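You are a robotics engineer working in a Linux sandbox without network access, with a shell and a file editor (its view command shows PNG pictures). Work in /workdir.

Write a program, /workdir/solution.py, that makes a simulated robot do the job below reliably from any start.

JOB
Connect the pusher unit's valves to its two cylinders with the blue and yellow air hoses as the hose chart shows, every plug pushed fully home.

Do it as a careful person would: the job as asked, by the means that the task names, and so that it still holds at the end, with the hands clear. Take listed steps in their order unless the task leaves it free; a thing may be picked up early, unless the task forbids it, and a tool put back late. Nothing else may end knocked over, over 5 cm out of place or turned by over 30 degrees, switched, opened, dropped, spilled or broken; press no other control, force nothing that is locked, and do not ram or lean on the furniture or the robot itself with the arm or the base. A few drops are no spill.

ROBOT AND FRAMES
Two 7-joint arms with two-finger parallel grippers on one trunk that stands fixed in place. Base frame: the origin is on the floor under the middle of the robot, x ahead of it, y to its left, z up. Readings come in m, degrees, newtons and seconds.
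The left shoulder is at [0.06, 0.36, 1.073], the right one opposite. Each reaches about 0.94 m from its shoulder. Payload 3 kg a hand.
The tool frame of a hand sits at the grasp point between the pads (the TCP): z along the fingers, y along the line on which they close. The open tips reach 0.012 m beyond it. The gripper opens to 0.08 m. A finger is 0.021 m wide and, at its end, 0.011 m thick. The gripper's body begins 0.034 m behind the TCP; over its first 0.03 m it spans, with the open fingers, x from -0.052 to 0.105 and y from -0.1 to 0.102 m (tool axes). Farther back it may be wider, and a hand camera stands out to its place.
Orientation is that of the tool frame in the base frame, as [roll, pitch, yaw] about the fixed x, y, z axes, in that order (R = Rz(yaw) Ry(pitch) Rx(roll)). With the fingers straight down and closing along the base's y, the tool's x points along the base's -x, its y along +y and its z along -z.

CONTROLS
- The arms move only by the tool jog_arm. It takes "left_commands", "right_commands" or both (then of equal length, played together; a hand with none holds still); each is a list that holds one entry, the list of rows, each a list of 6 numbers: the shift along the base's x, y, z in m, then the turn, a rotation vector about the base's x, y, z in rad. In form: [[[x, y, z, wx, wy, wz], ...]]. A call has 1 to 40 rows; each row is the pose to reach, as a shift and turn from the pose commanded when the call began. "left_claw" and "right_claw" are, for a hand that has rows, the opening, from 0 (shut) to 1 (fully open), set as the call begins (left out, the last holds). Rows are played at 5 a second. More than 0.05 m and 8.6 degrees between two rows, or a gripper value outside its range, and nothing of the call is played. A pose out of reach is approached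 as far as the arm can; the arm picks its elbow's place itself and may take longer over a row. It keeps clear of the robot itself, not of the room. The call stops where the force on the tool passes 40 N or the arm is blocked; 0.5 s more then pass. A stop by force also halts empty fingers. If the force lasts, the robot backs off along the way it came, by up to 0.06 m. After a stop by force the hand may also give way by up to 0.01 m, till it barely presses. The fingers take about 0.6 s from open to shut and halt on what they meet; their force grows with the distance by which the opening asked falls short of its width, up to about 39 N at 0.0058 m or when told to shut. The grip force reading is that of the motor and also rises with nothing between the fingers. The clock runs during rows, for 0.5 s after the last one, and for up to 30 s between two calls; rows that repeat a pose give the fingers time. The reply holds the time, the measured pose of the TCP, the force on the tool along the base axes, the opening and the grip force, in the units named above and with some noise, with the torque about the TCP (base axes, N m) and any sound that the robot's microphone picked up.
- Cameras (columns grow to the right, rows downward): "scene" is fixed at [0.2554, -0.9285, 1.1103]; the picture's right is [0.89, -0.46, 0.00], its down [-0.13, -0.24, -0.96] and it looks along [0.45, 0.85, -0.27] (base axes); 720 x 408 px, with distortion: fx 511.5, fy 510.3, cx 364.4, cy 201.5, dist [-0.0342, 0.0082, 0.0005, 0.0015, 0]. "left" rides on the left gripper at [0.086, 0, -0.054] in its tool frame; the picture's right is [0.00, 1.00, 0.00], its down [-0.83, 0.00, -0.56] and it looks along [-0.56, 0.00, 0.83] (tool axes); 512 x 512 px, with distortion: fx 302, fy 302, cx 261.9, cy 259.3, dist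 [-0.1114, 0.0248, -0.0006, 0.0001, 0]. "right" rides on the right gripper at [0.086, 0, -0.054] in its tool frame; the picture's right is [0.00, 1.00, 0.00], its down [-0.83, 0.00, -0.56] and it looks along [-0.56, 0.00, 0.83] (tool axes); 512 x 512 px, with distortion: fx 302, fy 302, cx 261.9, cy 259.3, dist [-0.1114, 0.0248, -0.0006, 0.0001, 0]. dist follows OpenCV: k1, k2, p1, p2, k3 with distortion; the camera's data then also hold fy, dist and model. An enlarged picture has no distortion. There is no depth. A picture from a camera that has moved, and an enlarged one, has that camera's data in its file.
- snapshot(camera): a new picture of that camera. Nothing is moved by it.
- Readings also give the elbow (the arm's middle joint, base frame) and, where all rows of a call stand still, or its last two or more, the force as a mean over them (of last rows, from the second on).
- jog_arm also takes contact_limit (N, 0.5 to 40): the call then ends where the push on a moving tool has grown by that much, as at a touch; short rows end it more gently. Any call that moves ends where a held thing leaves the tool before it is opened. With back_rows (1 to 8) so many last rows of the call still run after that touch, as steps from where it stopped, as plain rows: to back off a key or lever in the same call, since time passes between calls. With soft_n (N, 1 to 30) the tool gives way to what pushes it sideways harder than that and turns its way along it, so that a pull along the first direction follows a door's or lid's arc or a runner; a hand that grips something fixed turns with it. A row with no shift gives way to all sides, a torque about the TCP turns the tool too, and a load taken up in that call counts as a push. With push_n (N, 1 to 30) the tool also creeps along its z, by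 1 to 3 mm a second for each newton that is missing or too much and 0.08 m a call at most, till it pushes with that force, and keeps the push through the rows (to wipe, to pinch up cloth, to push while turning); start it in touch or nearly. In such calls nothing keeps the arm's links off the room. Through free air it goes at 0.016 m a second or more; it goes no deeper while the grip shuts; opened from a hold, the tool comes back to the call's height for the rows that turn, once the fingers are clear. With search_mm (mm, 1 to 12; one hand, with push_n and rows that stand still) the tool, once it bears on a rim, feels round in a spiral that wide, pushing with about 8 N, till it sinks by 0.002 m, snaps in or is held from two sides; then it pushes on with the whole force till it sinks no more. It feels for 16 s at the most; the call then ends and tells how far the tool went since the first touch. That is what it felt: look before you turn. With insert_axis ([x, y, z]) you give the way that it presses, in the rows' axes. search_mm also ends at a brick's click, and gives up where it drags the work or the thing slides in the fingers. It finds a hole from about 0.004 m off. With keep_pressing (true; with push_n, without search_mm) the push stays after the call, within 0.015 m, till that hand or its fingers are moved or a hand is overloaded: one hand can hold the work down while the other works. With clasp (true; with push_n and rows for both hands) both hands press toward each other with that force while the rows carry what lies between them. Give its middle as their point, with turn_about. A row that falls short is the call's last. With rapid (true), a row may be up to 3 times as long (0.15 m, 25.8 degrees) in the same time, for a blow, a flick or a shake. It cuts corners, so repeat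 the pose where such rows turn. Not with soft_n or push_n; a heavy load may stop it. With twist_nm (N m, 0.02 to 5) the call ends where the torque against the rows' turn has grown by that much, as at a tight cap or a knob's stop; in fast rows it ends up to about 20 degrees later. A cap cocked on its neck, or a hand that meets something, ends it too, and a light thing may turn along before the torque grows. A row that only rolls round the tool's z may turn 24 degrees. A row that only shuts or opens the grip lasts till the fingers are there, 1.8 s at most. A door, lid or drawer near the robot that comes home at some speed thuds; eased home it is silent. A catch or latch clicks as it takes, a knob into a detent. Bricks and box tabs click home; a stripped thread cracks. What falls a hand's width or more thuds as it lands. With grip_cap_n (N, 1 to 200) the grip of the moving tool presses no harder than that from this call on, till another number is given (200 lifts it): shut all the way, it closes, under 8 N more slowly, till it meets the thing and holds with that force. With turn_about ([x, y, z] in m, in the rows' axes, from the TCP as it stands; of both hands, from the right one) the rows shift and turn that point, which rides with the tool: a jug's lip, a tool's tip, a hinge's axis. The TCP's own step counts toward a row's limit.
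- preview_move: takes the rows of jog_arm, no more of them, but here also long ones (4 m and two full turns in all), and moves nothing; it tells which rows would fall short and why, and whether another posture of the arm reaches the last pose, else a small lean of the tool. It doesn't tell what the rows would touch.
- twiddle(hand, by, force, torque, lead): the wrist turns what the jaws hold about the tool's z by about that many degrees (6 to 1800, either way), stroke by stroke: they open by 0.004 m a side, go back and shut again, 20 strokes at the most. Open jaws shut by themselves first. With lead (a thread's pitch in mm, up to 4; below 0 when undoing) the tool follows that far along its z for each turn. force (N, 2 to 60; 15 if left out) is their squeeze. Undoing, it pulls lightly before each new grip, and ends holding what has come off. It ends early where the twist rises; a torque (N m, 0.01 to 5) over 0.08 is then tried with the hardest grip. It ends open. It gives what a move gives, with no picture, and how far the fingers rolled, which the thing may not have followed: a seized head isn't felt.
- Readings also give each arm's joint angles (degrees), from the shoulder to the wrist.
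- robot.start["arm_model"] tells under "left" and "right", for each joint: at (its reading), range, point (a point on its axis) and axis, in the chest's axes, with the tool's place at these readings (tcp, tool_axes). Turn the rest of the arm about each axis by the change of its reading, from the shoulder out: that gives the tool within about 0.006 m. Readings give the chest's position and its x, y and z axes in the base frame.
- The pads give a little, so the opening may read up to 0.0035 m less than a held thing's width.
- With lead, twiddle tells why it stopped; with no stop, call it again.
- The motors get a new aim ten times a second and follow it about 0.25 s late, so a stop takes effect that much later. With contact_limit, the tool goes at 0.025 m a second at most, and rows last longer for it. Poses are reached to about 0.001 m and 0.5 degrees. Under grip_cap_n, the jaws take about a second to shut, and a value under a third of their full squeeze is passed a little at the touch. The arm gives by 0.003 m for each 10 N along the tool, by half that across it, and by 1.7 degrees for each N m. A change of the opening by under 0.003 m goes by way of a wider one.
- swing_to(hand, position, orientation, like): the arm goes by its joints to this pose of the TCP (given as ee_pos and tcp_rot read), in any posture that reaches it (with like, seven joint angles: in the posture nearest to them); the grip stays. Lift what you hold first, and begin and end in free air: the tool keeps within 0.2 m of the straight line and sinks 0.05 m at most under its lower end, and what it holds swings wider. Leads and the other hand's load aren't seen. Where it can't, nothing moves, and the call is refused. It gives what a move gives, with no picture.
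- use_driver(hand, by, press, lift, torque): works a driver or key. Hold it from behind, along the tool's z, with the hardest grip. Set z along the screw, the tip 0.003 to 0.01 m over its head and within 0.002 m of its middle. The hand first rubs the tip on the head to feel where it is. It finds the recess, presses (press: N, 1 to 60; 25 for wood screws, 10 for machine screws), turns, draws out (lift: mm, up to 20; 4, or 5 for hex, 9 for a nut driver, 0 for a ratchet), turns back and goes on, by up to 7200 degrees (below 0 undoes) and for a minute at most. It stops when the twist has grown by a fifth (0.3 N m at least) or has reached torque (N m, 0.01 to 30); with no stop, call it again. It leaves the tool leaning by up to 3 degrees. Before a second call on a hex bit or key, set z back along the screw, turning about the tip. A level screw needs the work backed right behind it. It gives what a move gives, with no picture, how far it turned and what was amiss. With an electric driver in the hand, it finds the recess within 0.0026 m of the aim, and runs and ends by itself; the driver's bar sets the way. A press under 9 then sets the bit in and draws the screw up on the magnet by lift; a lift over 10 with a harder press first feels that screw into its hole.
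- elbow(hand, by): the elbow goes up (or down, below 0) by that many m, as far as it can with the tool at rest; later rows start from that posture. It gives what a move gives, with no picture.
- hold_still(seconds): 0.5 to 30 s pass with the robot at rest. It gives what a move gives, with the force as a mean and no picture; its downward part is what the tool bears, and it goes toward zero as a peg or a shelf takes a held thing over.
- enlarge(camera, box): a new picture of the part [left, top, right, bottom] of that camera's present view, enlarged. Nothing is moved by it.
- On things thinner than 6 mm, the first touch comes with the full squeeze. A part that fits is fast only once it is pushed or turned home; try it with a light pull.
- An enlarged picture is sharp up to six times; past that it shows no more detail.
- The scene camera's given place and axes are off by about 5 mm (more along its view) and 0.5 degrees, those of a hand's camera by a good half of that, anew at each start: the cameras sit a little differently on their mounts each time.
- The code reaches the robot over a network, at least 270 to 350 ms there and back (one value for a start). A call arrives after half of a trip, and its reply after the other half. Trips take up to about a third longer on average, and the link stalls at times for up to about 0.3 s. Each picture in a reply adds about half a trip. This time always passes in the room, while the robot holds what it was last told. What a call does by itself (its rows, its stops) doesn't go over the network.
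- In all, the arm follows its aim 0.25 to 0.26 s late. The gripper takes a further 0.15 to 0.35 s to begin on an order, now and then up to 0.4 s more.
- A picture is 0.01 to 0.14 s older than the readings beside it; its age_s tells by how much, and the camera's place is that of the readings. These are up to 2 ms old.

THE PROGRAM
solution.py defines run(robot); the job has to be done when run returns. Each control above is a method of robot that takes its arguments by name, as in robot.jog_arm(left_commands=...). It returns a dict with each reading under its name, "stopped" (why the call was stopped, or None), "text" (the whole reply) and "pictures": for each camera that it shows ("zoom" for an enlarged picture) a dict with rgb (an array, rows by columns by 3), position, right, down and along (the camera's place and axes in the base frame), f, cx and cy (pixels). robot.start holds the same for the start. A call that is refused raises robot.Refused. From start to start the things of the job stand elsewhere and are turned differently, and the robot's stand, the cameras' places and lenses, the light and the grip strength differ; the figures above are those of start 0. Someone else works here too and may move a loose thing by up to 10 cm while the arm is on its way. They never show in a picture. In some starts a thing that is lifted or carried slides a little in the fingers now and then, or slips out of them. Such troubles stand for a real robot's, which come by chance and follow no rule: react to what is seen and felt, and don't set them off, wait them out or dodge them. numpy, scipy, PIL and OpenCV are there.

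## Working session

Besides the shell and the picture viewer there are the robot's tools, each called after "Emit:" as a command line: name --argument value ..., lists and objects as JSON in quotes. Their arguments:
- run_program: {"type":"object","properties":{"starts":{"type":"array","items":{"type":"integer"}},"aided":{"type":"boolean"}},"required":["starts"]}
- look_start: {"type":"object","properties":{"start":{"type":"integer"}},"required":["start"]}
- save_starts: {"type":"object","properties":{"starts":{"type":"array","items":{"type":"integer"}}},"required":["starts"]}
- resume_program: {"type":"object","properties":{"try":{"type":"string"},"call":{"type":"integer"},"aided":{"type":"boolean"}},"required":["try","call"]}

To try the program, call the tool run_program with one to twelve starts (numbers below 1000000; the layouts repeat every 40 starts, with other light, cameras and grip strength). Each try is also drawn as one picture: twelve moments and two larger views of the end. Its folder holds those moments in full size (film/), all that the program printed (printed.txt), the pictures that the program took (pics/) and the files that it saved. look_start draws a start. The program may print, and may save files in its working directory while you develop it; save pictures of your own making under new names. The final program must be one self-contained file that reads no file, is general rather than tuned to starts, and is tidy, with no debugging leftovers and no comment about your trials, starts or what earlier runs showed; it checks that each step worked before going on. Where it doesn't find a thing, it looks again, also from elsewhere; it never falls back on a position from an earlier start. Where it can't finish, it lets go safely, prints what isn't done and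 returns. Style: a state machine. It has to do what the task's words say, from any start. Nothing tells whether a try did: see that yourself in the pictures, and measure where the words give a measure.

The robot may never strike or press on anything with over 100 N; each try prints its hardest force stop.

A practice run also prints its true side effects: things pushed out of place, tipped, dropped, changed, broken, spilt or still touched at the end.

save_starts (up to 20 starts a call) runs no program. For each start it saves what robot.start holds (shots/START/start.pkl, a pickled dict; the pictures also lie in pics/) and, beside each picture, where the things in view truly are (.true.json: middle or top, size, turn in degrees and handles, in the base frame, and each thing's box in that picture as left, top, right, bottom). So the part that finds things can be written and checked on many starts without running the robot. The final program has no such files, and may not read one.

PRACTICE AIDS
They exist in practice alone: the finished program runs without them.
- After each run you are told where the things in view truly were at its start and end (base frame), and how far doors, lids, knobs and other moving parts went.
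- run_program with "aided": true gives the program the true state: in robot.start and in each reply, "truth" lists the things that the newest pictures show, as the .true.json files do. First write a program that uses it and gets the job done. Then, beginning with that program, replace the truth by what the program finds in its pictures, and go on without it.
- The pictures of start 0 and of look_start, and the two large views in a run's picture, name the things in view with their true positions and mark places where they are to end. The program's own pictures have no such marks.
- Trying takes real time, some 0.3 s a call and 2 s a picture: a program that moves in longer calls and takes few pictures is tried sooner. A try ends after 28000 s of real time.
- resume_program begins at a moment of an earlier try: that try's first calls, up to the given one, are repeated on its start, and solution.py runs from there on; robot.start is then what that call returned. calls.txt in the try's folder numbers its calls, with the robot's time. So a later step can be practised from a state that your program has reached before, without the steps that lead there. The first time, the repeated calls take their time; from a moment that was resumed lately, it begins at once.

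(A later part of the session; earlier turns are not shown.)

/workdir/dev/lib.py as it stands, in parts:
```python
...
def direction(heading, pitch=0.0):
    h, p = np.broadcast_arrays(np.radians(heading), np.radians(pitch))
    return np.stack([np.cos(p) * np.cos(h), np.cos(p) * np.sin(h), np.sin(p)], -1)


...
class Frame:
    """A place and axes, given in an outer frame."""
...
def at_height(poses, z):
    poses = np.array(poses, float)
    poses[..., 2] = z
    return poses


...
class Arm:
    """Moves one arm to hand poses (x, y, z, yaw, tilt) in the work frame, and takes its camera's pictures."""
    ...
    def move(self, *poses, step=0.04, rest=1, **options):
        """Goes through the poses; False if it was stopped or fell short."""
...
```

View /workdir/runs/032_start54/film.png

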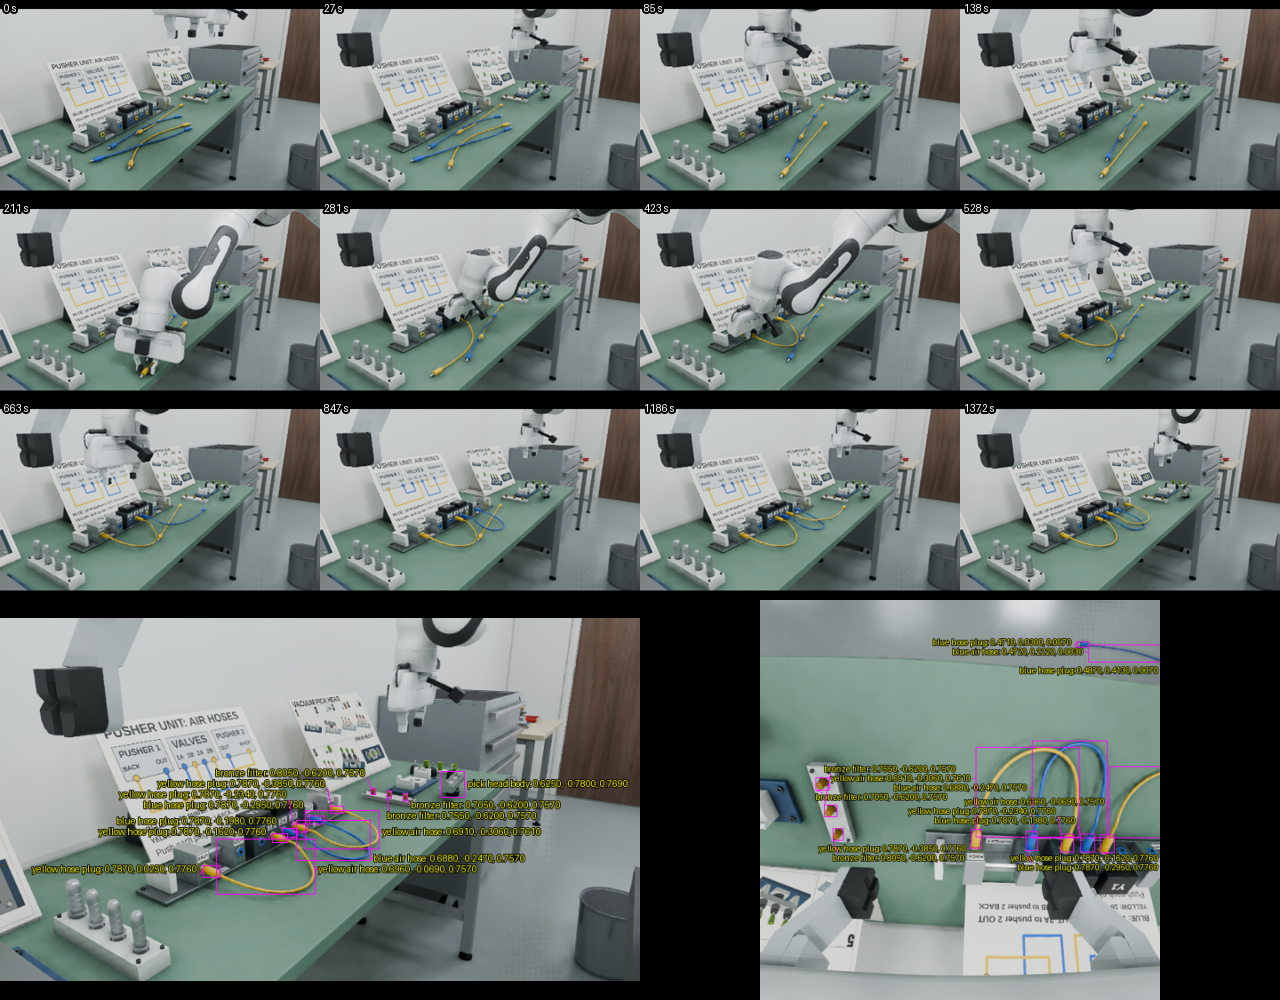

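View /workdir/dev/m.png

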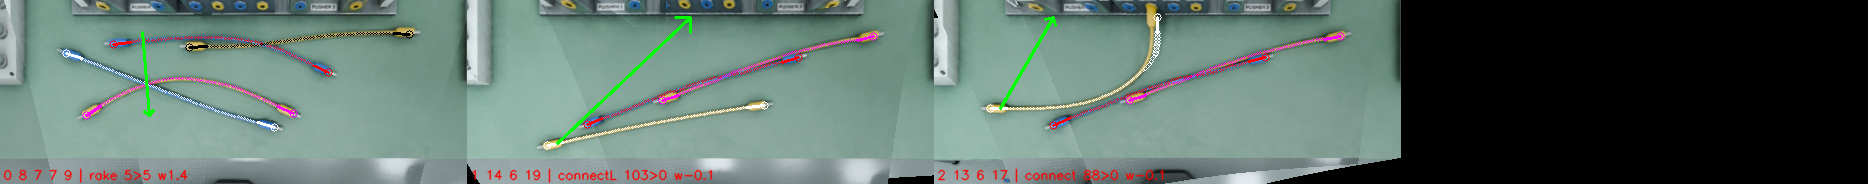

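```bash
cd /workdir; cat dev/t19.py; cat dev/logv.py; cat dev/sim.py; cat dev/reh.py
```

```text
# usage: t19.py RUN:STEP ... : what the planner does now at that step of a run
import os; os.environ['OMP_NUM_THREADS']='1'
import sys; sys.path.insert(0,'/workdir/dev')
from logv import *
for spec in sys.argv[1:]:
    run,n=spec.split(':'); LOG,view,fs=load('runs/'+run); k=0
    for e in LOG:
        if e[0]=='survey': last=e
        if e[0]=='step':
            if k==int(n): break
            k+=1
    V=[view(i) for i in range(last[1]-4,last[1])]; H=hoses(last[2])
    for h in H: h.burdens=[(a,j,c) for j,o in enumerate(H) if o is not h for a,c in L.crossings(V,h,o)]
    uy=float(open('runs/'+run+'/log.txt').read().split('unit [')[1].split(',')[1])
    B=L.Bench(V,np.array([0.06-0.7955,-0.36-uy,0.2975]),L.filled_ports(V)); P=L.Planner(B,H,[],[],np.random.default_rng(0)); s=P.choose()
    print(spec,'was',e[1],e[2],np.round(e[4][:2],2),'now',s.kind,[i for i,h in enumerate(H) if h is s.hose],s.port,s.grip[:2].round(2),s.goal[:2].round(2),'%.2f'%s.worth)
    print('   burdens',[[(a,j,round(float(c),2)) for a,j,c in h.burdens] for h in H]); print('   conn',[([i for i,h in enumerate(H) if h is c.hose][0],c.node,c.port,round(float(c.worth),2)) for c in P.connections()])
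# usage: logv.py RUN [first last] : one tile for each planned step
import sys,glob,pickle,json; sys.path.insert(0,'/workdir/dev')
import lib as L, numpy as np, cv2
from io_ import *
def load(run):
    LOG,VS=pickle.load(open(run+'/log.pkl','rb'))
    fs=[f for f in glob.glob(run+'/pics/*.png') if not os.path.basename(f).startswith('000')]
    fs.sort(key=lambda f:int(os.path.basename(f).split('_')[0]))
    def view(i):
        d=VS[i]; p=dict(rgb=cv2.imread(fs[i])[...,::-1].copy(),f=d['K'][0,0],fy=d['K'][1,1],cx=d['K'][0,2],cy=d['K'][1,2],dist=d['dist'])
        v=L.View(p,L.Frame(*d['cam']),L.Frame(*d['tool']))
        if d['hide']: v.hide_hand(d['width'])
        v.classify(d['gains']); return v
    return LOG,view,fs
def hoses(ds): return [L.Hose(tuple(p and L.Plug(**p) for p in d['plugs']),d['path'],d['cost'],d['doubtful']) for d in ds]
if __name__=='__main__':
    run=sys.argv[1]; a,b=(int(sys.argv[2]),int(sys.argv[3])) if len(sys.argv)>3 else (0,99)
    LOG,view,fs=load(run); ims=[]; n=0; last=None; res=0.0018
    def tile(e,st):
        V=[view(i) for i in range(e[1]-4,e[1])]; V.sort(key=lambda v:v.camera.p[1]); H=hoses(e[2])
        im,px=draw(L,V,H,x=(0.03,-0.30),y=(0.42,-0.42),res=res)
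        t=f'{n} '+' '.join('%.0f%s'%(h.cost,'?' if h.doubtful else '') for h in H)
        if st:
            g=st[4]; e2=st[5] if st[5] is not None else L.port_place(st[6]); cv2.arrowedLine(im,px(g),px(e2),(0,255,0),2,tipLength=0.08)
            t+=f' | {st[1]} {g[3]:.0f}>{(st[5][3] if st[5] is not None else 0):.0f} w{st[7]:.1f}'
        cv2.putText(im,t,(3,im.shape[0]-5),0,0.42,(0,0,255),1,cv2.LINE_AA); return im
    for e in LOG:
        if e[0]=='survey': last=e
        if e[0]=='step':
            if a<=n<=b: ims.append(tile(last,e))
            n+=1
    if n<=b: ims.append(tile(last,None))
    montage(ims,4,'/workdir/dev/m.png')
# my own rough model of the bench, for rehearsing the planner offline
import sys,time,pickle,os; sys.path.insert(0,'/workdir/dev')
import numpy as np, mujoco, lib as L
from scipy.spatial.transform import Rotation as Rt
NS=14; SL=L.TUBE/NS; T=L.TABLE
def xml(nh=4,lam=0.11,plug=4.0,mu=0.5,tau=0.02,dt=0.003,roll=0.002,muf=0.7):
    w=0.02; EI=w*9.81*lam**3; k=EI/SL; mp=plug*w*0.043; b=''; eq=''
    def pg(s,x0): return (f'<geom type="capsule" fromto="{x0+s*0.0075} 0 0 {x0+s*0.0235} 0 0" size="0.007" mass="{mp*0.8}" condim="6" friction="{mu} 0.001 {roll}"/>'
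                          f'<geom type="capsule" fromto="{x0+s*0.03} 0 0 {x0+s*0.04} 0 0" size="0.003" mass="{mp*0.2}" contype="2" conaffinity="6"/>')
    for h in range(nh):
        b+=f'<body name="h{h}_0"><freejoint/>'+pg(-1,0)
        for i in range(1,NS+2):
            kk=k*(2 if i in(1,NS+1) else 1)
            b+=f'<body name="h{h}_{i}" pos="{0 if i==1 else SL} 0 0"><joint type="ball" stiffness="{kk}" damping="{kk*tau}" armature="{kk*dt*dt*0.5}"/>'
            b+=pg(1,0) if i==NS+1 else f'<geom type="capsule" fromto="0 0 0 {SL} 0 0" size="0.0025" mass="{w*SL}"/>'
        b+='</body>'*(NS+2)
        eq+=''.join(f'<weld name="p{h}_{e}" body1="world" body2="h{h}_{i}" active="false" solref="0.006 1" solimp="0.999 0.9999 0.001"/>' for e,i in enumerate((0,NS+1)))
        eq+=''.join(f'<weld name="g{h}_{i}" body1="hand" body2="h{h}_{i}" active="false" solref="0.006 1" solimp="0.999 0.9999 0.001"/>' for i in range(NS+2))
    fing=''.join(f'<body name="f{s}" gravcomp="1" pos="0 0 1"><freejoint/><geom type="box" size="0.0105 0.0055 0.025" mass="50" friction="{muf}" priority="1" contype="4" conaffinity="0"/></body>' for s in (0,1))
    return f'''<mujoco><option timestep="{dt}" integrator="implicitfast" iterations="12" ls_iterations="8" tolerance="1e-6" jacobian="sparse"/>
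<default><geom friction="{mu}" solref="0.007 1" solimp="0.95 0.99 0.001" contype="3" conaffinity="7"/></default>
<worldbody><geom type="box" pos="0.146 0 {T-0.02}" size="0.4 0.8 0.02" conaffinity="3"/><geom type="plane" pos="0 0 -0.5" size="2 2 1"/>
<geom type="box" pos="0.062 0 0" size="0.06 0.275 0.04" contype="1" conaffinity="1"/><geom type="box" pos="-0.03 0.50 {T}" size="0.11 0.11 0.012"/>
<body name="hand" mocap="true"/>{fing}{b}</worldbody><equality>{eq}</equality></mujoco>'''
def q_(R): return np.roll(Rt.from_matrix(R).as_quat(),1)
class Sim:
    def __init__(s,**k):
        s.m=mujoco.MjModel.from_xml_string(xml(**k)); s.d=mujoco.MjData(s.m)
        s.B=np.array([[s.m.body(f'h{h}_{i}').id for i in range(NS+2)] for h in range(k.get('nh',4))]); s.speed=0.2; s.film=None
    def set(s,nodes,ports):
        m,d=s.m,s.d; mujoco.mj_resetData(m,d); s.ports=[list(p) for p in ports]; s.held=None
        for h,n in enumerate(nodes):
            n=np.array(n,float); n[:,2]=np.maximum(n[:,2],T+0.0025); n[[0,1,2,3,-4,-3,-2,-1],2]=np.maximum(n[[0,1,2,3,-4,-3,-2,-1],2],T+0.007)
            p=n[3:-3:2]; dirs=np.r_[[n[3]-n[0]],np.diff(p,axis=0),[n[-1]-n[-4]]]; dirs/=np.linalg.norm(dirs,axis=1,keepdims=True)
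            hd=np.degrees(np.arctan2(dirs[0,1],dirs[0,0])); R=L.turn('z',hd)@L.turn('y',-np.degrees(np.arcsin(dirs[0,2])))
            a=m.jnt_qposadr[m.body_jntadr[s.B[h,0]]]; d.qpos[a:a+3]=p[0]; d.qpos[a+3:a+7]=q_(R); a+=7
            for v in dirs[1:]:
                l=R.T@v; ax=np.cross([1,0,0],l); r=Rt.from_rotvec(ax/(np.linalg.norm(ax)+1e-12)*np.arccos(np.clip(l[0],-1,1))).as_matrix()
                d.qpos[a:a+4]=q_(r); a+=4; R=R@r
        s.pose=np.array([0,0,0.5,0,0.]); s.gap=0.022; s.place(); mujoco.mj_forward(m,d)
        for h in range(len(s.B)):
            for e in (0,1):
                if s.ports[h][e]: s.seat(h,e,s.ports[h][e])
    def weld(s,name,p,R):
        i=s.m.equality(name).id; s.m.eq_data[i,:3]=0; s.m.eq_data[i,3:6]=p; s.m.eq_data[i,6:10]=q_(R); s.m.eq_data[i,10]=0.05; s.d.eq_active[i]=1; return i
    def seat(s,h,e,port):
        R=s.d.xmat[s.B[h,-e]].reshape(3,3); t=np.array([1. if e else -1,0,0]); ax=np.cross(R[:,0],t)
        s.weld(f'p{h}_{e}',L.port_place(port)-[0.03,0,0],Rt.from_rotvec(ax).as_matrix()@R); s.ports[h][e]=port
    def place(s,dt=None):
        F=L.hand_frame(s.pose); q=q_(F.R); s.d.mocap_pos[0]=F.p; s.d.mocap_quat[:]=q
        for k,sg in ((0,1),(1,-1)):
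            p=F.outer(np.array([0,sg*(s.gap/2+0.0055),-0.013])); s.d.qpos[7*k+3:7*k+7]=q; s.d.qvel[6*k:6*k+6]=0
            if dt: s.d.qvel[6*k:6*k+3]=(p-s.d.qpos[7*k:7*k+3])/dt
            else: s.d.qpos[7*k:7*k+3]=p
    def go(s,pose=None,gap=None,speed=None):
        pose=s.pose if pose is None else np.array(pose,float); gap=s.gap if gap is None else gap; a,g=s.pose.copy(),s.gap; s.place()
        t=max(np.linalg.norm(pose[:3]-a[:3]),abs(pose[3]-a[3])/500,abs(gap-g)*2)/(speed or s.speed); n=int(t/s.m.opt.timestep/2)+1
        for u in np.linspace(0,1,n+1)[1:]:
            s.pose=a+u*(pose-a); s.gap=g+u*(gap-g); s.place(2*s.m.opt.timestep); mujoco.mj_step(s.m,s.d,2)
        s.place()
    def wait(s,t): mujoco.mj_step(s.m,s.d,int(t/s.m.opt.timestep))
    def calm(s):
        for _ in range(60): s.wait(0.015); s.d.qvel[12:]*=0.9
    def nodes(s):
        out=[]
        for h in range(len(s.B)):
            P=s.d.xpos[s.B[h,1:]]; tube=np.stack([np.interp(np.arange(29)/2,np.arange(15),P[:,k]) for k in range(3)],-1)
            a=-s.d.xmat[s.B[h,0]][::3]; b=s.d.xmat[s.B[h,-1]][::3]; o=(L.PLUG_NODES[:3]+0.03)[:,None]
            out.append(np.r_[P[0]+o*a,tube,P[-1]+o[::-1]*b])
        return np.array(out)
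    def take(s,h,node,grip):
        """fingers down at grip, then the hose is held, level if it is a plug"""
        i=0 if node<4 else NS+1 if node>30 else min((node-3)//2+1,NS); s.gap=L.GAP; s.pose=L.at_height(grip,grip[2]+0.02); s.go(L.at_height(grip,grip[2]+0.0008))
        s.go(gap=0.0155 if i in(0,NS+1) else 0.0075); F=L.hand_frame(s.pose); b=s.B[h,i]
        s.held=s.weld(f'g{h}_{i}',F.inner(s.d.xpos[b]),F.R.T@s.d.xmat[b].reshape(3,3)); return i
    def let_go(s):
        if s.held is not None: s.d.eq_active[s.held]=0; s.held=None; s.go(gap=L.GAP); s.wait(0.15)
        s.go(L.at_height(s.pose,s.pose[2]+0.03)); s.pose[2]=0.5; s.place(); s.wait(0.4)
    def press(s,grip):
        s.gap=0.; s.pose=L.at_height(grip,grip[2]+0.01); s.place(); F=[s.m.body('f0').geomadr[0],s.m.body('f1').geomadr[0]]; back=0
        for _ in range(900):
            c=s.d.contact; on=np.isin(c.geom,F).any(1) if s.d.ncon else []; pen=-c.dist[on].min() if np.any(on) else 0
            p=s.pose.copy(); p[2]=max(p[2]+(-0.0001 if pen<0.0002 else 0.00003),grip[2])
            if back or pen>=0.0002 or p[2]<=grip[2]: p[:2]-=0.0001*L.direction(p[3])[:2]; back+=0.0001
            s.go(p)
            if back>0.026: break
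        s.go(L.at_height(s.pose,grip[2]+0.02)); s.wait(0.2)
    def step(s,kind,h,node,grip,goal,port,via=(),wipe=False):
        grip=np.array(grip,float)
        if kind=='rake':
            if wipe: s.press(grip)
            s.gap=0.; s.pose=L.at_height(grip,grip[2]+0.02); s.go(L.at_height(grip,grip[2]+0.0016)); s.go(L.at_height(goal,goal[2]+0.0016),speed=0.12)
            p=s.pose.copy(); p[:3]+=0.01*L.direction(p[3],35); s.go(p)
        elif kind=='shift':
            s.take(h,node,grip); z=T+0.035; s.go(L.at_height(grip,z))
            for v in list(via)+[goal]: s.go(L.at_height(v,z))
            s.wait(0.1); s.go(L.at_height(goal,goal[2]+0.002))
        else:
            n=s.nodes()[h]; g=L.plug_grip(n[:,:2],node); g[3]=grip[3]+L.wrap(g[3]-grip[3]); g[2]=max(grip[2],g[2]); s.take(h,node,g); z=s.pose[2]-s.nodes()[h,node,2]; y=L.PORTS[port][0]
            s.go(L.at_height(s.pose,0.035))
            for j,v in enumerate(via):
                s.go(v,speed=0.3 if j<5 else 0.06 if j==5 else 0.15)
                if j in(1,4): s.calm()
            s.go([-L.STANDOFF-L.GRIP_BACK,y,0.035,0,L.TILT])
            s.go([-0.04,y,z,0,L.TILT]); s.go([-L.GRIP_BACK,y,z,0,L.TILT]); s.seat(h,int(node>2),port)
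        s.let_go()
# usage: reh.py NAME first last : rehearses the planner on made-up layouts; reh.py NAME show K [first last]
import os; os.environ['OMP_NUM_THREADS']='1'; os.environ['OPENBLAS_NUM_THREADS']='1'
from sim import *
import cv2,glob; cv2.setNumThreads(1)
from io_ import *
_V=[]
def views():
    if not _V:
        for d,rgb in pickle.load(open('dev/views.pkl','rb')):
            v=L.View(dict(rgb=rgb,f=d['K'][0,0],fy=d['K'][1,1],cx=d['K'][0,2],cy=d['K'][1,2],dist=d['dist']),L.Frame(*d['cam']),L.Frame(*d['tool'])); v.hide_hand(d['width']); v.classify(d['gains']); _V.append(v)
    return _V
_B={}
def bench(uy,filled):
    k=(uy,frozenset(filled))
    if k not in _B: _B.clear(); _B[k]=L.Bench(views(),np.array([0.06-0.7955,-0.36-uy,0.2975]),set(filled))
    return _B[k]
def start(seed):
    rng=np.random.default_rng(seed); S=Sim(lam=rng.uniform(0.085,0.105)+0.015*(seed>=100),plug=rng.uniform(3.5,6),mu=rng.uniform(0.3,0.45)+0.2*(seed>=100),muf=0.7+0.5*(seed>=100)); uy=rng.choice([-0.18,-0.13])
    while True:
        N=[]; order=rng.permutation(4)
        for h in range(4):
            while True:
                hd=np.radians(rng.choice([4,22])*rng.uniform(-1,1)*1.2); bend=rng.choice([0.05,0.05,0.9])*rng.uniform(-1,1)
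                a=hd+bend*np.clip(np.linspace(-1.2,1.2,34),-1,1)/2; n=np.r_[[[0,0]],np.cumsum(L.LINK*np.c_[np.sin(a),np.cos(a)],0)]
                n+=[rng.uniform(-0.22,-0.04 if seed<100 else -0.015),rng.uniform(-0.12,0.14)]-n.mean(0)
                if -0.228<n[:,0].min() and n[:,0].max()<-0.012 and all(np.linalg.norm(n[[2,-3]][:,None]-m[:,:2],axis=-1).min()>0.011 and np.linalg.norm(m[[2,-3]][:,None,:2]-n,axis=-1).min()>0.011
                    and (np.linalg.norm(n[:,None]-m[:,:2],axis=-1).min(1)<0.012).sum()<12 for m in N): break
            N.append(np.c_[n,np.full(35,T+0.008+0.007*order[h])])
        S.set(N,[(None,None)]*4); S.wait(0.8); n=S.nodes()
        if n[...,0].min()>-0.235: return S,uy,rng
def perceive(S,rng):
    N=S.nodes(); H=[]; ix=[]
    for k,n in enumerate(N):
        n=n+rng.normal(0,[0.0003,0.0003,0.0005]); ports=S.ports[k]; c=k//2; seen=(n[:,2]>T-0.004)&(n[:,0]>-0.32)
        def plug(q,port,ok):
            if port: return L.Plug(c,L.port_place(port),0.,port=port)
            if not ok: return None
            d=q[0]-q[3]; h=np.degrees(np.arctan2(d[1],d[0])); p=np.degrees(np.arcsin(d[2]/np.linalg.norm(d))); return L.Plug(c,q[2]+0.018*L.direction(h,p),h,p)
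        P=[plug(n,ports[0],seen[:4].all() and n[2,0]>-0.275),plug(n[::-1],ports[1],seen[-4:].all() and n[-3,0]>-0.275)]; flip=False
        if (ports[1] and not ports[0]) or P[0] is None: n=n[::-1]; P=P[::-1]; seen=seen[::-1]; flip=True
        if P[0] is None: continue
        path=np.stack([np.interp(np.arange(3,31.1,0.5),np.arange(35),n[:,j]) for j in range(3)],-1)
        if P[1] is None:
            m=np.flatnonzero(~seen); path=path[:max(2*((m[0] if len(m) else 35)-3),4)]
        H.append(L.Hose(tuple(P),path,0)); ix.append((k,flip))
    for h in H:
        h.burdens=[]
        for jj,o in enumerate(H):
            if o is h: continue
            ln=[np.stack([np.interp(np.arange(0,34,0.125),np.arange(35),ax) for ax in e.nodes().T],-1) for e in (h,o)]
            g,ne=L.cKDTree(ln[1][:,:2]).query(ln[0][:,:2])
            for i in np.flatnonzero((g<0.003)&(g<=L.minimum_filter1d(g,41))): h.burdens.append((round(i/8),jj,0.5+0.5*np.tanh((ln[1][ne[i],2]-ln[0][i,2])/0.004+rng.normal(0,0.4))))
    return H,ix
def code(st):
    s=bool(st.hose.ports[0])
    if st.kind=='connect': return ('2' if s else 'L')+('(%.0f)'%-st.worth if st.worth<-1.5 else '')
    if st.kind=='shift': return 'tpTP'[(st.node in (2,32))+2*s]
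    return 'w' if st.wipe else st.kind[0]
def rehearse(seed,most=50):
    S,uy,rng=start(seed); log=''; rec=[]; tid=[]; end='slow'; cpu=0; prng=np.random.default_rng(0); backs=[]
    for it in range(most):
        filled=[p for h in S.ports for p in h if p]; N=S.nodes()
        if len(filled)==8: end='ok'; break
        if (N[:,:,2].max(1)<T-0.01).any(): end='FELL'; break
        H,ix=perceive(S,rng); t=time.process_time(); P=L.Planner(bench(uy,filled),H,backs,tid,prng); st=P.choose(); cpu+=time.process_time()-t
        rec.append((N,[list(p) for p in S.ports],st and (code(st),st.grip,L.port_place(st.port) if st.port else st.goal,st.worth,P.troubles_now.sum())))
        if st is None: log+='!'; continue
        tid=[] if st.kind=='connect' else tid+[st]; log+=code(st); k,flip=ix[[i for i,h in enumerate(H) if h is st.hose][0]]
        S.step(st.kind,k,34-st.node if flip else st.node,st.grip,st.goal,st.port,L.laying_way(st.grip,st.port,st.lane) if st.port and not st.hose.ports[0] else (),st.wipe)
    rec.append((S.nodes(),S.ports,None))
    return dict(seed=seed,end=end,n=it,log=log,rec=rec,cpu=cpu,uy=uy)
def sketch(r,i,sc=400):
    N,ports,st=r; im=np.full((int(0.33*sc),int(0.86*sc),3),235,np.uint8); px=lambda p:(int((0.42-p[1])*sc),int((0.02-p[0])*sc))
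    cv2.rectangle(im,px((0.03,0.29)),px((0,-0.29)),(90,90,90),-1); cv2.line(im,px((-0.254,.45)),px((-0.254,-.45)),(0,0,0))
    segs=sorted(((n[j,2]+n[j+1,2],k,j) for k,n in enumerate(N) for j in range(34)))
    for _,k,j in segs: cv2.line(im,px(N[k,j]),px(N[k,j+1]),[(200,90,0),(255,170,60),(0,170,220),(0,120,170)][k],5 if j in(1,2,31,32) else 2)
    if st:
        cv2.arrowedLine(im,px(st[1]),px(st[2]),(0,0,255),1,tipLength=0.1); cv2.putText(im,f'{i} {st[0]} w{st[3]:.1f} T{st[4]:.1f}',(3,im.shape[0]-4),0,0.4,(0,0,0))
    return im
def job(a):
    r=rehearse(a[1]); pickle.dump(r,open(f'/tmp/reh/{a[0]}_{a[1]}.pkl','wb')); return r['seed'],r['end'],r['n'],r['log'],r['cpu']
if __name__=='__main__':
    os.makedirs('/tmp/reh',exist_ok=True); name=sys.argv[1]
    if sys.argv[2]=='show':
        ims=[]
        for spec in sys.argv[3:]:
            k,a,b=(list(map(int,spec.split(':')))+[0,99])[:3] if ':' in spec else (int(spec),0,99)
            r=pickle.load(open(f'/tmp/reh/{name}_{k}.pkl','rb')); ims+=[sketch(e,i) for i,e in enumerate(r['rec']) if a<=i<=b]
            while len(ims)%5: ims.append(ims[-1]*0)
        montage(ims,5,'dev/m.png')
    else:
        import multiprocessing as mp; t=time.time(); R=[]
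        with mp.Pool(2) as p:
            for r in p.imap(job,[(name,s) for s in range(int(sys.argv[2]),int(sys.argv[3]))]):
                R.append(r)
                if r[1]!='ok' or r[2]>int(os.environ.get('LONG',0)): print(*r[:4],flush=True)
        n=np.array([r[2] for r in R if r[1]=='ok']); print(name,'ok',len(n),'of',len(R),'fell',sum(r[1]=='FELL' for r in R),'steps 50/90/max',np.percentile(n,[50,90,100]),'mean %.1f'%n.mean(),'plan cpu/step %.1f'%(sum(r[4] for r in R)/sum(r[2] for r in R)),'t %.0f'%(time.time()-t))
```

```bash
cd /workdir; sed -n 24,36p runs/032_start54/calls.txt | cut -c1-200; ls dev; cat src/b3_bench.py
```

```text
24 61.8 s snapshot
25 64.5 s jog_arm
26 65.9 s jog_arm
27 67.4 s jog_arm
28 71.2 s jog_arm
29 72.5 s jog_arm
30 79.7 s jog_arm
31 82.7 s jog_arm
32 84.6 s jog_arm
33 85.0 s snapshot
34 87.2 s jog_arm
35 87.7 s snapshot
36 90.0 s jog_arm
base.py
build.sh
cam.py
collect.py
ed.py
exp.py
fitv.py
hook.py
ins.py
ins2.py
io_.py
lays.py
lays2.py
lg.py
lib.py
lib_016.py
lib_025.py
logv.py
m.png
m0.png
m1.png
m2.png
mk.sh
mont.py
probe.py
probe2.py
probe3.py
probe4.py
probe5.py
probe6.py
reh.py
show.py
sim.py
slip.py
snd.py
steps.pkl
swing.py
t1.py
t10.py
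t11.py
t12.py
t13.py
t14.py
t15.py
t16.py
t17.py
t18.py
t19.py
t2.py
t3.py
t4.py
t5.py
t6.py
t7.py
t8.py
t9.py
tails.py
views.pkl


# ---------------------------------------------------------------- the bench and the hand

# The unit as boxes: x range, y range and top.
UNIT_PARTS = [((0.002, 0.14), (-0.292, 0.292), -0.027), ((0.0, 0.11), (-0.262, 0.262), 0.012),
              ((0.005, 0.11), (-0.268, 0.268), 0.026), ((0.017, 0.11), (-0.268, 0.268), 0.04),
              ((0.016, 0.09), (-0.072, 0.072), 0.050), ((0.13, 0.4), (-0.3, 0.3), 0.3)]
STRANGE_TOP = 0.05              # the height assumed for anything else that stands on the table

# Points on the underside of the hand's body, camera and fingers, in the tool frame.
HAND = np.r_[box_corners((-0.05, -0.035, -0.015, 0.01, 0.035), np.linspace(-0.103, 0.103, 9), [-0.034]),
             box_corners((0.07, 0.105), (-0.016, 0.016), [-0.048]),
             box_corners((-0.008, 0.0105), (-0.022, 0, 0.022), [0.01, -0.008]),
             box_corners((-0.0105, 0.0105), (-0.036, 0.036), [-0.025])]
TILT = 20.0                     # the hand's tilt at a port: its body then passes over the valve caps
RAKE_TILT = 27.0                # its tilt for reaching behind a hose that lies close to the unit
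GRIP_BACK = 0.018               # how far behind its front a barrel is held
GAP = 0.022                     # the opening with which the fingers go round a plug or a tube
STANDOFF = 0.055                # how far before its port a carried plug is lined up


def touch_height(tilt):
    """The height of the TCP at which the fingertips touch the table."""
    return TABLE + 0.012 * np.cos(np.radians(tilt)) + 0.0105 * np.abs(np.sin(np.radians(tilt)))


def at_height(poses, z):
    poses = np.array(poses, float)
    poses[..., 2] = z
    return poses


def signed_distance(inside):
    """Distance in cells from the marked region, below zero within it."""
    inside = inside.astype(np.uint8)
    return np.clip(cv2.distanceTransform(1 - inside, cv2.DIST_L2, 5) - cv2.distanceTransform(inside, cv2.DIST_L2, 5),
                   -200, 200)


class Bench:
    """Where the table is free, which ports are filled, what stands in the hand's way and how far the arm reaches."""
    ORIGIN = np.array([-0.45, -0.66, TABLE])
    CELL = 0.003
    SHAPE = (220, 440, 36)

    def __init__(self, views, shoulder, filled):
        self.shoulder, self.filled = shoulder, filled
        cells = np.stack(np.meshgrid(*map(np.arange, self.SHAPE[:2]), [0], indexing="ij"), -1)[:, :, 0]
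        points = self.ORIGIN + self.CELL * cells
        x, y = points[..., 0], points[..., 1]
        before_unit = np.abs(y) < 0.3
        green = np.max([sample(view.greenness(), view.project(points)) for view in views], 0)
        green = (green > 0.58 * np.median(green[before_unit & (x > -0.2) & (x < 0)])).astype(np.uint8)
        green = cv2.morphologyEx(green, cv2.MORPH_OPEN, np.ones((3, 3)))
        green = cv2.morphologyEx(green, cv2.MORPH_CLOSE, np.ones((11, 11))) > 0
        self.edge = edge = np.median(x[green.argmax(0), 0][before_unit[0]])
        table = np.where(before_unit, (x >= edge) & (x < 0), green & (x >= edge))
        height = np.where(table | before_unit | (x < edge + 0.02), TABLE - 1, STRANGE_TOP)
        plugs = [((-BARREL, 0), PORTS[name][0] + np.array([-BARREL_R, BARREL_R]), BARREL_R) for name in filled]
        for (x0, x1), (y0, y1), top in UNIT_PARTS + plugs:
            inside = (x >= x0 - 0.0005) & (x <= x1) & (y >= y0 - 0.0015) & (y <= y1 + 0.0015)
            height[inside] = np.maximum(height[inside], top)
        levels = TABLE + self.CELL * np.arange(self.SHAPE[2])
        self.free = self.CELL * np.dstack([signed_distance(height > z - 0.003) for z in levels])
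        self.table = self.CELL * signed_distance(~table | (np.abs(y) > 0.43))

    def cells(self, points):
        cells = np.round((points - self.ORIGIN[:points.shape[-1]]) / self.CELL).astype(int)
        return tuple(np.moveaxis(np.clip(cells, 0, np.array(self.SHAPE[:points.shape[-1]]) - 1), -1, 0))

    def table_margin(self, points):
        return self.table[self.cells(points[..., :2])]

    def hand_margin(self, poses):
        """For hand poses (x, y, z, yaw, tilt): the room to the nearest fixed thing or to the end of the reach."""
        axes = hand_axes(poses[..., 3], poses[..., 4])
        room = self.free[self.cells(poses[..., None, :3] + HAND @ np.swapaxes(axes, -1, -2))].min(-1) - 0.004
        fingers = axes[..., 2]
        arm = poses[..., :3] - 0.207 * fingers - self.shoulder
        axial = (arm * fingers).sum(-1)
        radial = np.linalg.norm(arm - axial[..., None] * fingers, axis=-1)
        reach = 0.705 - np.hypot(axial, radial - 0.088)
        bearing = np.degrees(np.arctan2(poses[..., 1] - self.shoulder[1], poses[..., 0] - self.shoulder[0]))
        twist = np.minimum(poses[..., 3] - bearing + 130, 170 - np.abs(poses[..., 3]))
        return np.minimum.reduce([room, reach, twist / 1500])
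```

```bash
cd /workdir; cat > dev/probe7.py <<'EOF'

def run(robot):
    class R:  # the start of a resumed run has no pictures
        pass
    arm=Arm.__new__(Arm); arm.robot=robot; arm.side='right'; arm.reply=robot.start; arm.heard=''
    arm.work=Frame(np.array([0.7958,-0.1803,0.7749]),np.eye(3))
    a=arm.pose; b=np.array([-0.1778,0.1519,a[2],5,20])
    print(np.round(a,3))
    def shot(t):
        r=robot.enlarge(camera='scene',box=[170,200,470,390])
        print(t,r.get('heard'),[np.round(np.array(e.get('middle',e.get('top')))-arm.work.p,3).tolist() for e in r.get('truth',[]) if 'hose' in str(e.get('name',e))])
    shot('start')
    for u in (0.4,0.6,0.75,0.9,1.0):
        arm.move(a+u*(b-a),step=0.01,contact_limit=8); shot(u)
    p=arm.pose; p[:3]+=0.01*direction(p[3],35); arm.move(p,step=0.015,rest=0); shot('off')
    arm.move(at_height(p,0.11),step=0.015,rest=0); shot('up')
EOF
cp solution.py /tmp/sol_keep.py; cat dev/lib.py dev/probe7.py > solution.py
```

```text
(no output)
```

Emit:
resume_program --try "032_start54" --call 29 --aided true

```text
start 54: the program crashed; ended at 72 s after 1 calls; force stops 0; side effects: none; picture: runs/033_start54/film.png
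truly, at the start (base frame, m): blue air hose middle [0.66, -0.064, 0.745]; blue hose plug middle [0.728, 0.115, 0.747], turned 161.0 degrees; blue hose plug middle [0.6, -0.246, 0.747], turned -16.0 degrees; yellow air hose middle [0.666, -0.099, 0.743]; yellow hose plug middle [0.623, 0.08, 0.747], turned 29.0 degrees; yellow hose plug middle [0.625, -0.279, 0.747], turned 156.0 degrees; blue air hose middle [0.747, -0.161, 0.745]; blue hose plug middle [0.748, 0.029, 0.747], turned 4.0 degrees; blue hose plug middle [0.699, -0.343, 0.747], turned 156.0 degrees; yellow air hose middle [0.755, -0.298, 0.743]; yellow hose plug middle [0.742, -0.107, 0.747], turned -179.0 degrees; yellow hose plug middle [0.767, -0.489, 0.747], turned -1.0 degrees; guide pillar middle [0.7, 0.225, 0.784], turned 0.0 degrees
truly, at the end (base frame, m): blue air hose middle [0.66, -0.064, 0.745]; blue hose plug middle [0.728, 0.115, 0.747], turned 161.0 degrees; blue hose plug middle [0.6, -0.246, 0.747], turned -16.0 degrees; yellow air hose middle [0.666, -0.099, 0.743]; yellow hose plug middle [0.623, 0.08, 0.747], turned 29.0 degrees; yellow hose plug middle [0.625, -0.279, 0.747], turned 156.0 degrees; blue air hose middle [0.747, -0.161, 0.745]; blue hose plug middle [0.748, 0.029, 0.747], turned 4.0 degrees; blue hose plug middle [0.699, -0.343, 0.747], turned 156.0 degrees; yellow air hose middle [0.755, -0.298, 0.743]; yellow hose plug middle [0.742, -0.107, 0.747], turned -179.0 degrees; yellow hose plug middle [0.767, -0.489, 0.747], turned -1.0 degrees; guide pillar middle [0.75, 0.225, 0.784], turned 0.0 degrees; guide pillar middle [0.8, 0.225, 0.784], turned 0.0 degrees; guide pillar middle [0.7, 0.225, 0.784], turned 0.0 degrees; thick guide pillar middle [0.85,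 0.225, 0.784], turned 0.0 degrees
[-2.700e-02  1.650e-01 -1.800e-02  5.346e+00  2.710e+01]
Traceback (most recent call last):
  File "solution.py", line 1638, in run
    shot('start')
    ~~~~^^^^^^^^^
  File "solution.py", line 1637, in shot
    print(t,r.get('heard'),[np.round(np.array(e.get('middle',e.get('top')))-arm.work.p,3).tolist() for e in r.get('truth',[]) if 'hose' in str(e.get('name',e))])
                                     ~~~~~~~~~~~~~~~~~~~~~~~~~~~~~~~~~~~~~~^~~~~~~~~~~
TypeError: unsupported operand type(s) for -: 'NoneType' and 'float'
```

```bash
cd /workdir; grep -n truth dev/probe6.py dev/probe5.py | head -5; f=$(ls shots/*/pics/*.true.json | head -1); head -c 700 $f
```

```text
dev/probe6.py:4:        r=self.robot.snapshot(camera='scene'); c=[np.array(t['centre']) for t in r['truth']['things'] if t['name']==('blue','yellow')[self.step.hose.colour]+' hose plug'] if isinstance(r['truth'],dict) else [np.array(t['centre']) for t in r['truth'] if t['name']==('blue','yellow')[self.step.hose.colour]+' hose plug']
{"time_s": 0.0, "things": [{"name": "blue air hose", "centre": [0.653, -0.301, 0.743], "corners": [[0.647, -0.129, 0.747], [0.647, -0.129, 0.747], [0.656, -0.473, 0.747], [0.656, -0.473, 0.747]], "top_z": 0.747, "box": [-12, 294, 157, 303]}, {"name": "blue hose plug", "centre": [0.646, -0.109, 0.747], "size": [0.014, 0.014, 0.044], "yaw": 3.0, "tilt": 90, "foot_top_z": [0.739, 0.755], "box": [156, 294, 185, 304]}, {"name": "blue hose plug", "centre": [0.656, -0.493, 0.747], "size": [0.014, 0.014, 0.044], "yaw": -179.0, "tilt": 90, "foot_top_z": [0.739, 0.755]}, {"name": "yellow air hose", "centre": [0.625, -0.196, 0.743], "corners": [[0.616, -0.024, 0.747], [0.616, -0.024, 0.747], [0.637, -0
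```

```bash
cd /workdir; python3 - <<'EOF'
s=open('dev/probe7.py').read()
i=s.index("        print(t,r.get"); j=s.index("\n",i)
s=s[:i]+"        T=r['truth']; T=T['things'] if isinstance(T,dict) else T\n        print(t,r.get('heard'),' '.join(e['name'][0]+('p' if 'plug' in e['name'] else 'H')+'(%d,%d,%d)'%tuple(1000*(np.array(e['centre'])-arm.work.p)) for e in T if 'hose' in e['name']))"+s[j:]
open('dev/probe7.py','w').write(s)
EOF
cat dev/lib.py dev/probe7.py > solution.py
```

```text
(no output)
```

Emit:
resume_program --try "032_start54" --call 29 --aided true

```text
start 54: the program ran to its end; ended at 91 s after 15 calls; force stops 0; side effects: air hose0 a on the floor; air hose0 b on the floor; picture: runs/034_start54/film.png
truly, at the start (base frame, m): blue air hose middle [0.66, -0.064, 0.745]; blue hose plug middle [0.728, 0.115, 0.747], turned 161.0 degrees; blue hose plug middle [0.6, -0.246, 0.747], turned -16.0 degrees; yellow air hose middle [0.666, -0.099, 0.743]; yellow hose plug middle [0.623, 0.08, 0.747], turned 29.0 degrees; yellow hose plug middle [0.625, -0.279, 0.747], turned 156.0 degrees; blue air hose middle [0.747, -0.161, 0.745]; blue hose plug middle [0.748, 0.029, 0.747], turned 4.0 degrees; blue hose plug middle [0.699, -0.343, 0.747], turned 156.0 degrees; yellow air hose middle [0.755, -0.298, 0.743]; yellow hose plug middle [0.742, -0.107, 0.747], turned -179.0 degrees; yellow hose plug middle [0.767, -0.489, 0.747], turned -1.0 degrees; guide pillar middle [0.7, 0.225, 0.784], turned 0.0 degrees
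truly, at the end (base frame, m): blue air hose middle [0.421, 0.241, 0.003]; blue hose plug middle [0.362, 0.058, 0.007], turned -16.0 degrees; yellow air hose middle [0.604, -0.098, 0.743]; yellow hose plug middle [0.565, 0.09, 0.747], turned -169.0 degrees; yellow hose plug middle [0.637, -0.287, 0.747], turned 9.0 degrees; blue air hose middle [0.667, -0.162, 0.745]; blue hose plug middle [0.606, 0.02, 0.747], turned -160.0 degrees; blue hose plug middle [0.719, -0.346, 0.747], turned 12.0 degrees; yellow air hose middle [0.714, -0.301, 0.744]; yellow hose plug middle [0.641, -0.124, 0.749], turned 22.0 degrees; guide pillar middle [0.7, 0.225, 0.784], turned 0.0 degrees; guide pillar middle [0.75, 0.225, 0.784], turned 0.0 degrees; guide pillar middle [0.8, 0.225, 0.784], turned 0.0 degrees; thick guide pillar middle [0.85, 0.225, 0.784], turned 0.0 degrees; cavity insert middle [0.62, 0.315, 0.752], turned 6.0 degrees
[-2.700e-02  1.650e-01 -1.800e-02  5.346e+00  2.710e+01]
start None bH(-135,116,-29) bp(-67,295,-27) bp(-195,-65,-27) yH(-129,81,-31) yp(-172,260,-27) yp(-170,-98,-27) bH(-48,19,-29) bp(-47,209,-27) yH(-40,-117,-31) yp(-53,73,-27)
0.4 None bH(-140,117,-29) bp(-77,298,-27) bp(-205,-62,-27) yH(-130,82,-31) yp(-171,261,-27) yp(-170,-98,-27) bH(-71,17,-29) bp(-101,203,-26) yH(-44,-117,-30) yp(-78,70,-27)
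0.6 None bH(-169,125,-29) bp(-113,308,-27) bp(-234,-54,-27) yH(-134,82,-31) yp(-165,268,-27) yp(-164,-102,-27) bH(-90,16,-29) bp(-131,201,-26) bp(-93,-169,-27) yH(-51,-118,-30) yp(-102,64,-26)
0.75 None bH(-186,129,-29) bp(-132,313,-27) bp(-251,-50,-27) yH(-153,84,-31) yp(-168,275,-27) yp(-163,-106,-27) bH(-108,16,-29) bp(-151,200,-26) bp(-92,-171,-27) yH(-63,-119,-30) yp(-124,61,-26)
0.9 None bH(-204,130,-28) bp(-141,311,-27) bp(-257,-53,-26) yH(-173,84,-31) yp(-174,275,-27) yp(-161,-107,-27) bH(-124,15,-28) bp(-174,197,-25) bp(-92,-170,-27) yH(-73,-119,-30) yp(-143,56,-25)
1.0 None bH(-376,423,-748) bp(-409,244,-762) bp(-284,588,-744) yH(-190,82,-31) yp(-228,270,-27) yp(-156,-106,-27) bH(-136,16,-28) bp(-205,193,-25) yH(-81,-120,-30) yp(-154,56,-25)
off None bH(-374,421,-771) bp(-433,238,-767) bp(-304,599,-767) yH(-191,82,-31) yp(-230,270,-27) yp(-158,-106,-27) bH(-128,18,-29) bp(-189,200,-27) yH(-81,-120,-30) yp(-154,56,-25) yp(-41,-306,-27)
up None bH(-374,421,-771) bp(-433,238,-767) bp(-304,599,-767) yH(-191,82,-31) yp(-230,270,-27) yp(-158,-106,-27) bH(-128,18,-29) bp(-189,200,-27) bp(-76,-165,-27) yH(-81,-120,-30) yp(-154,56,-25)
```

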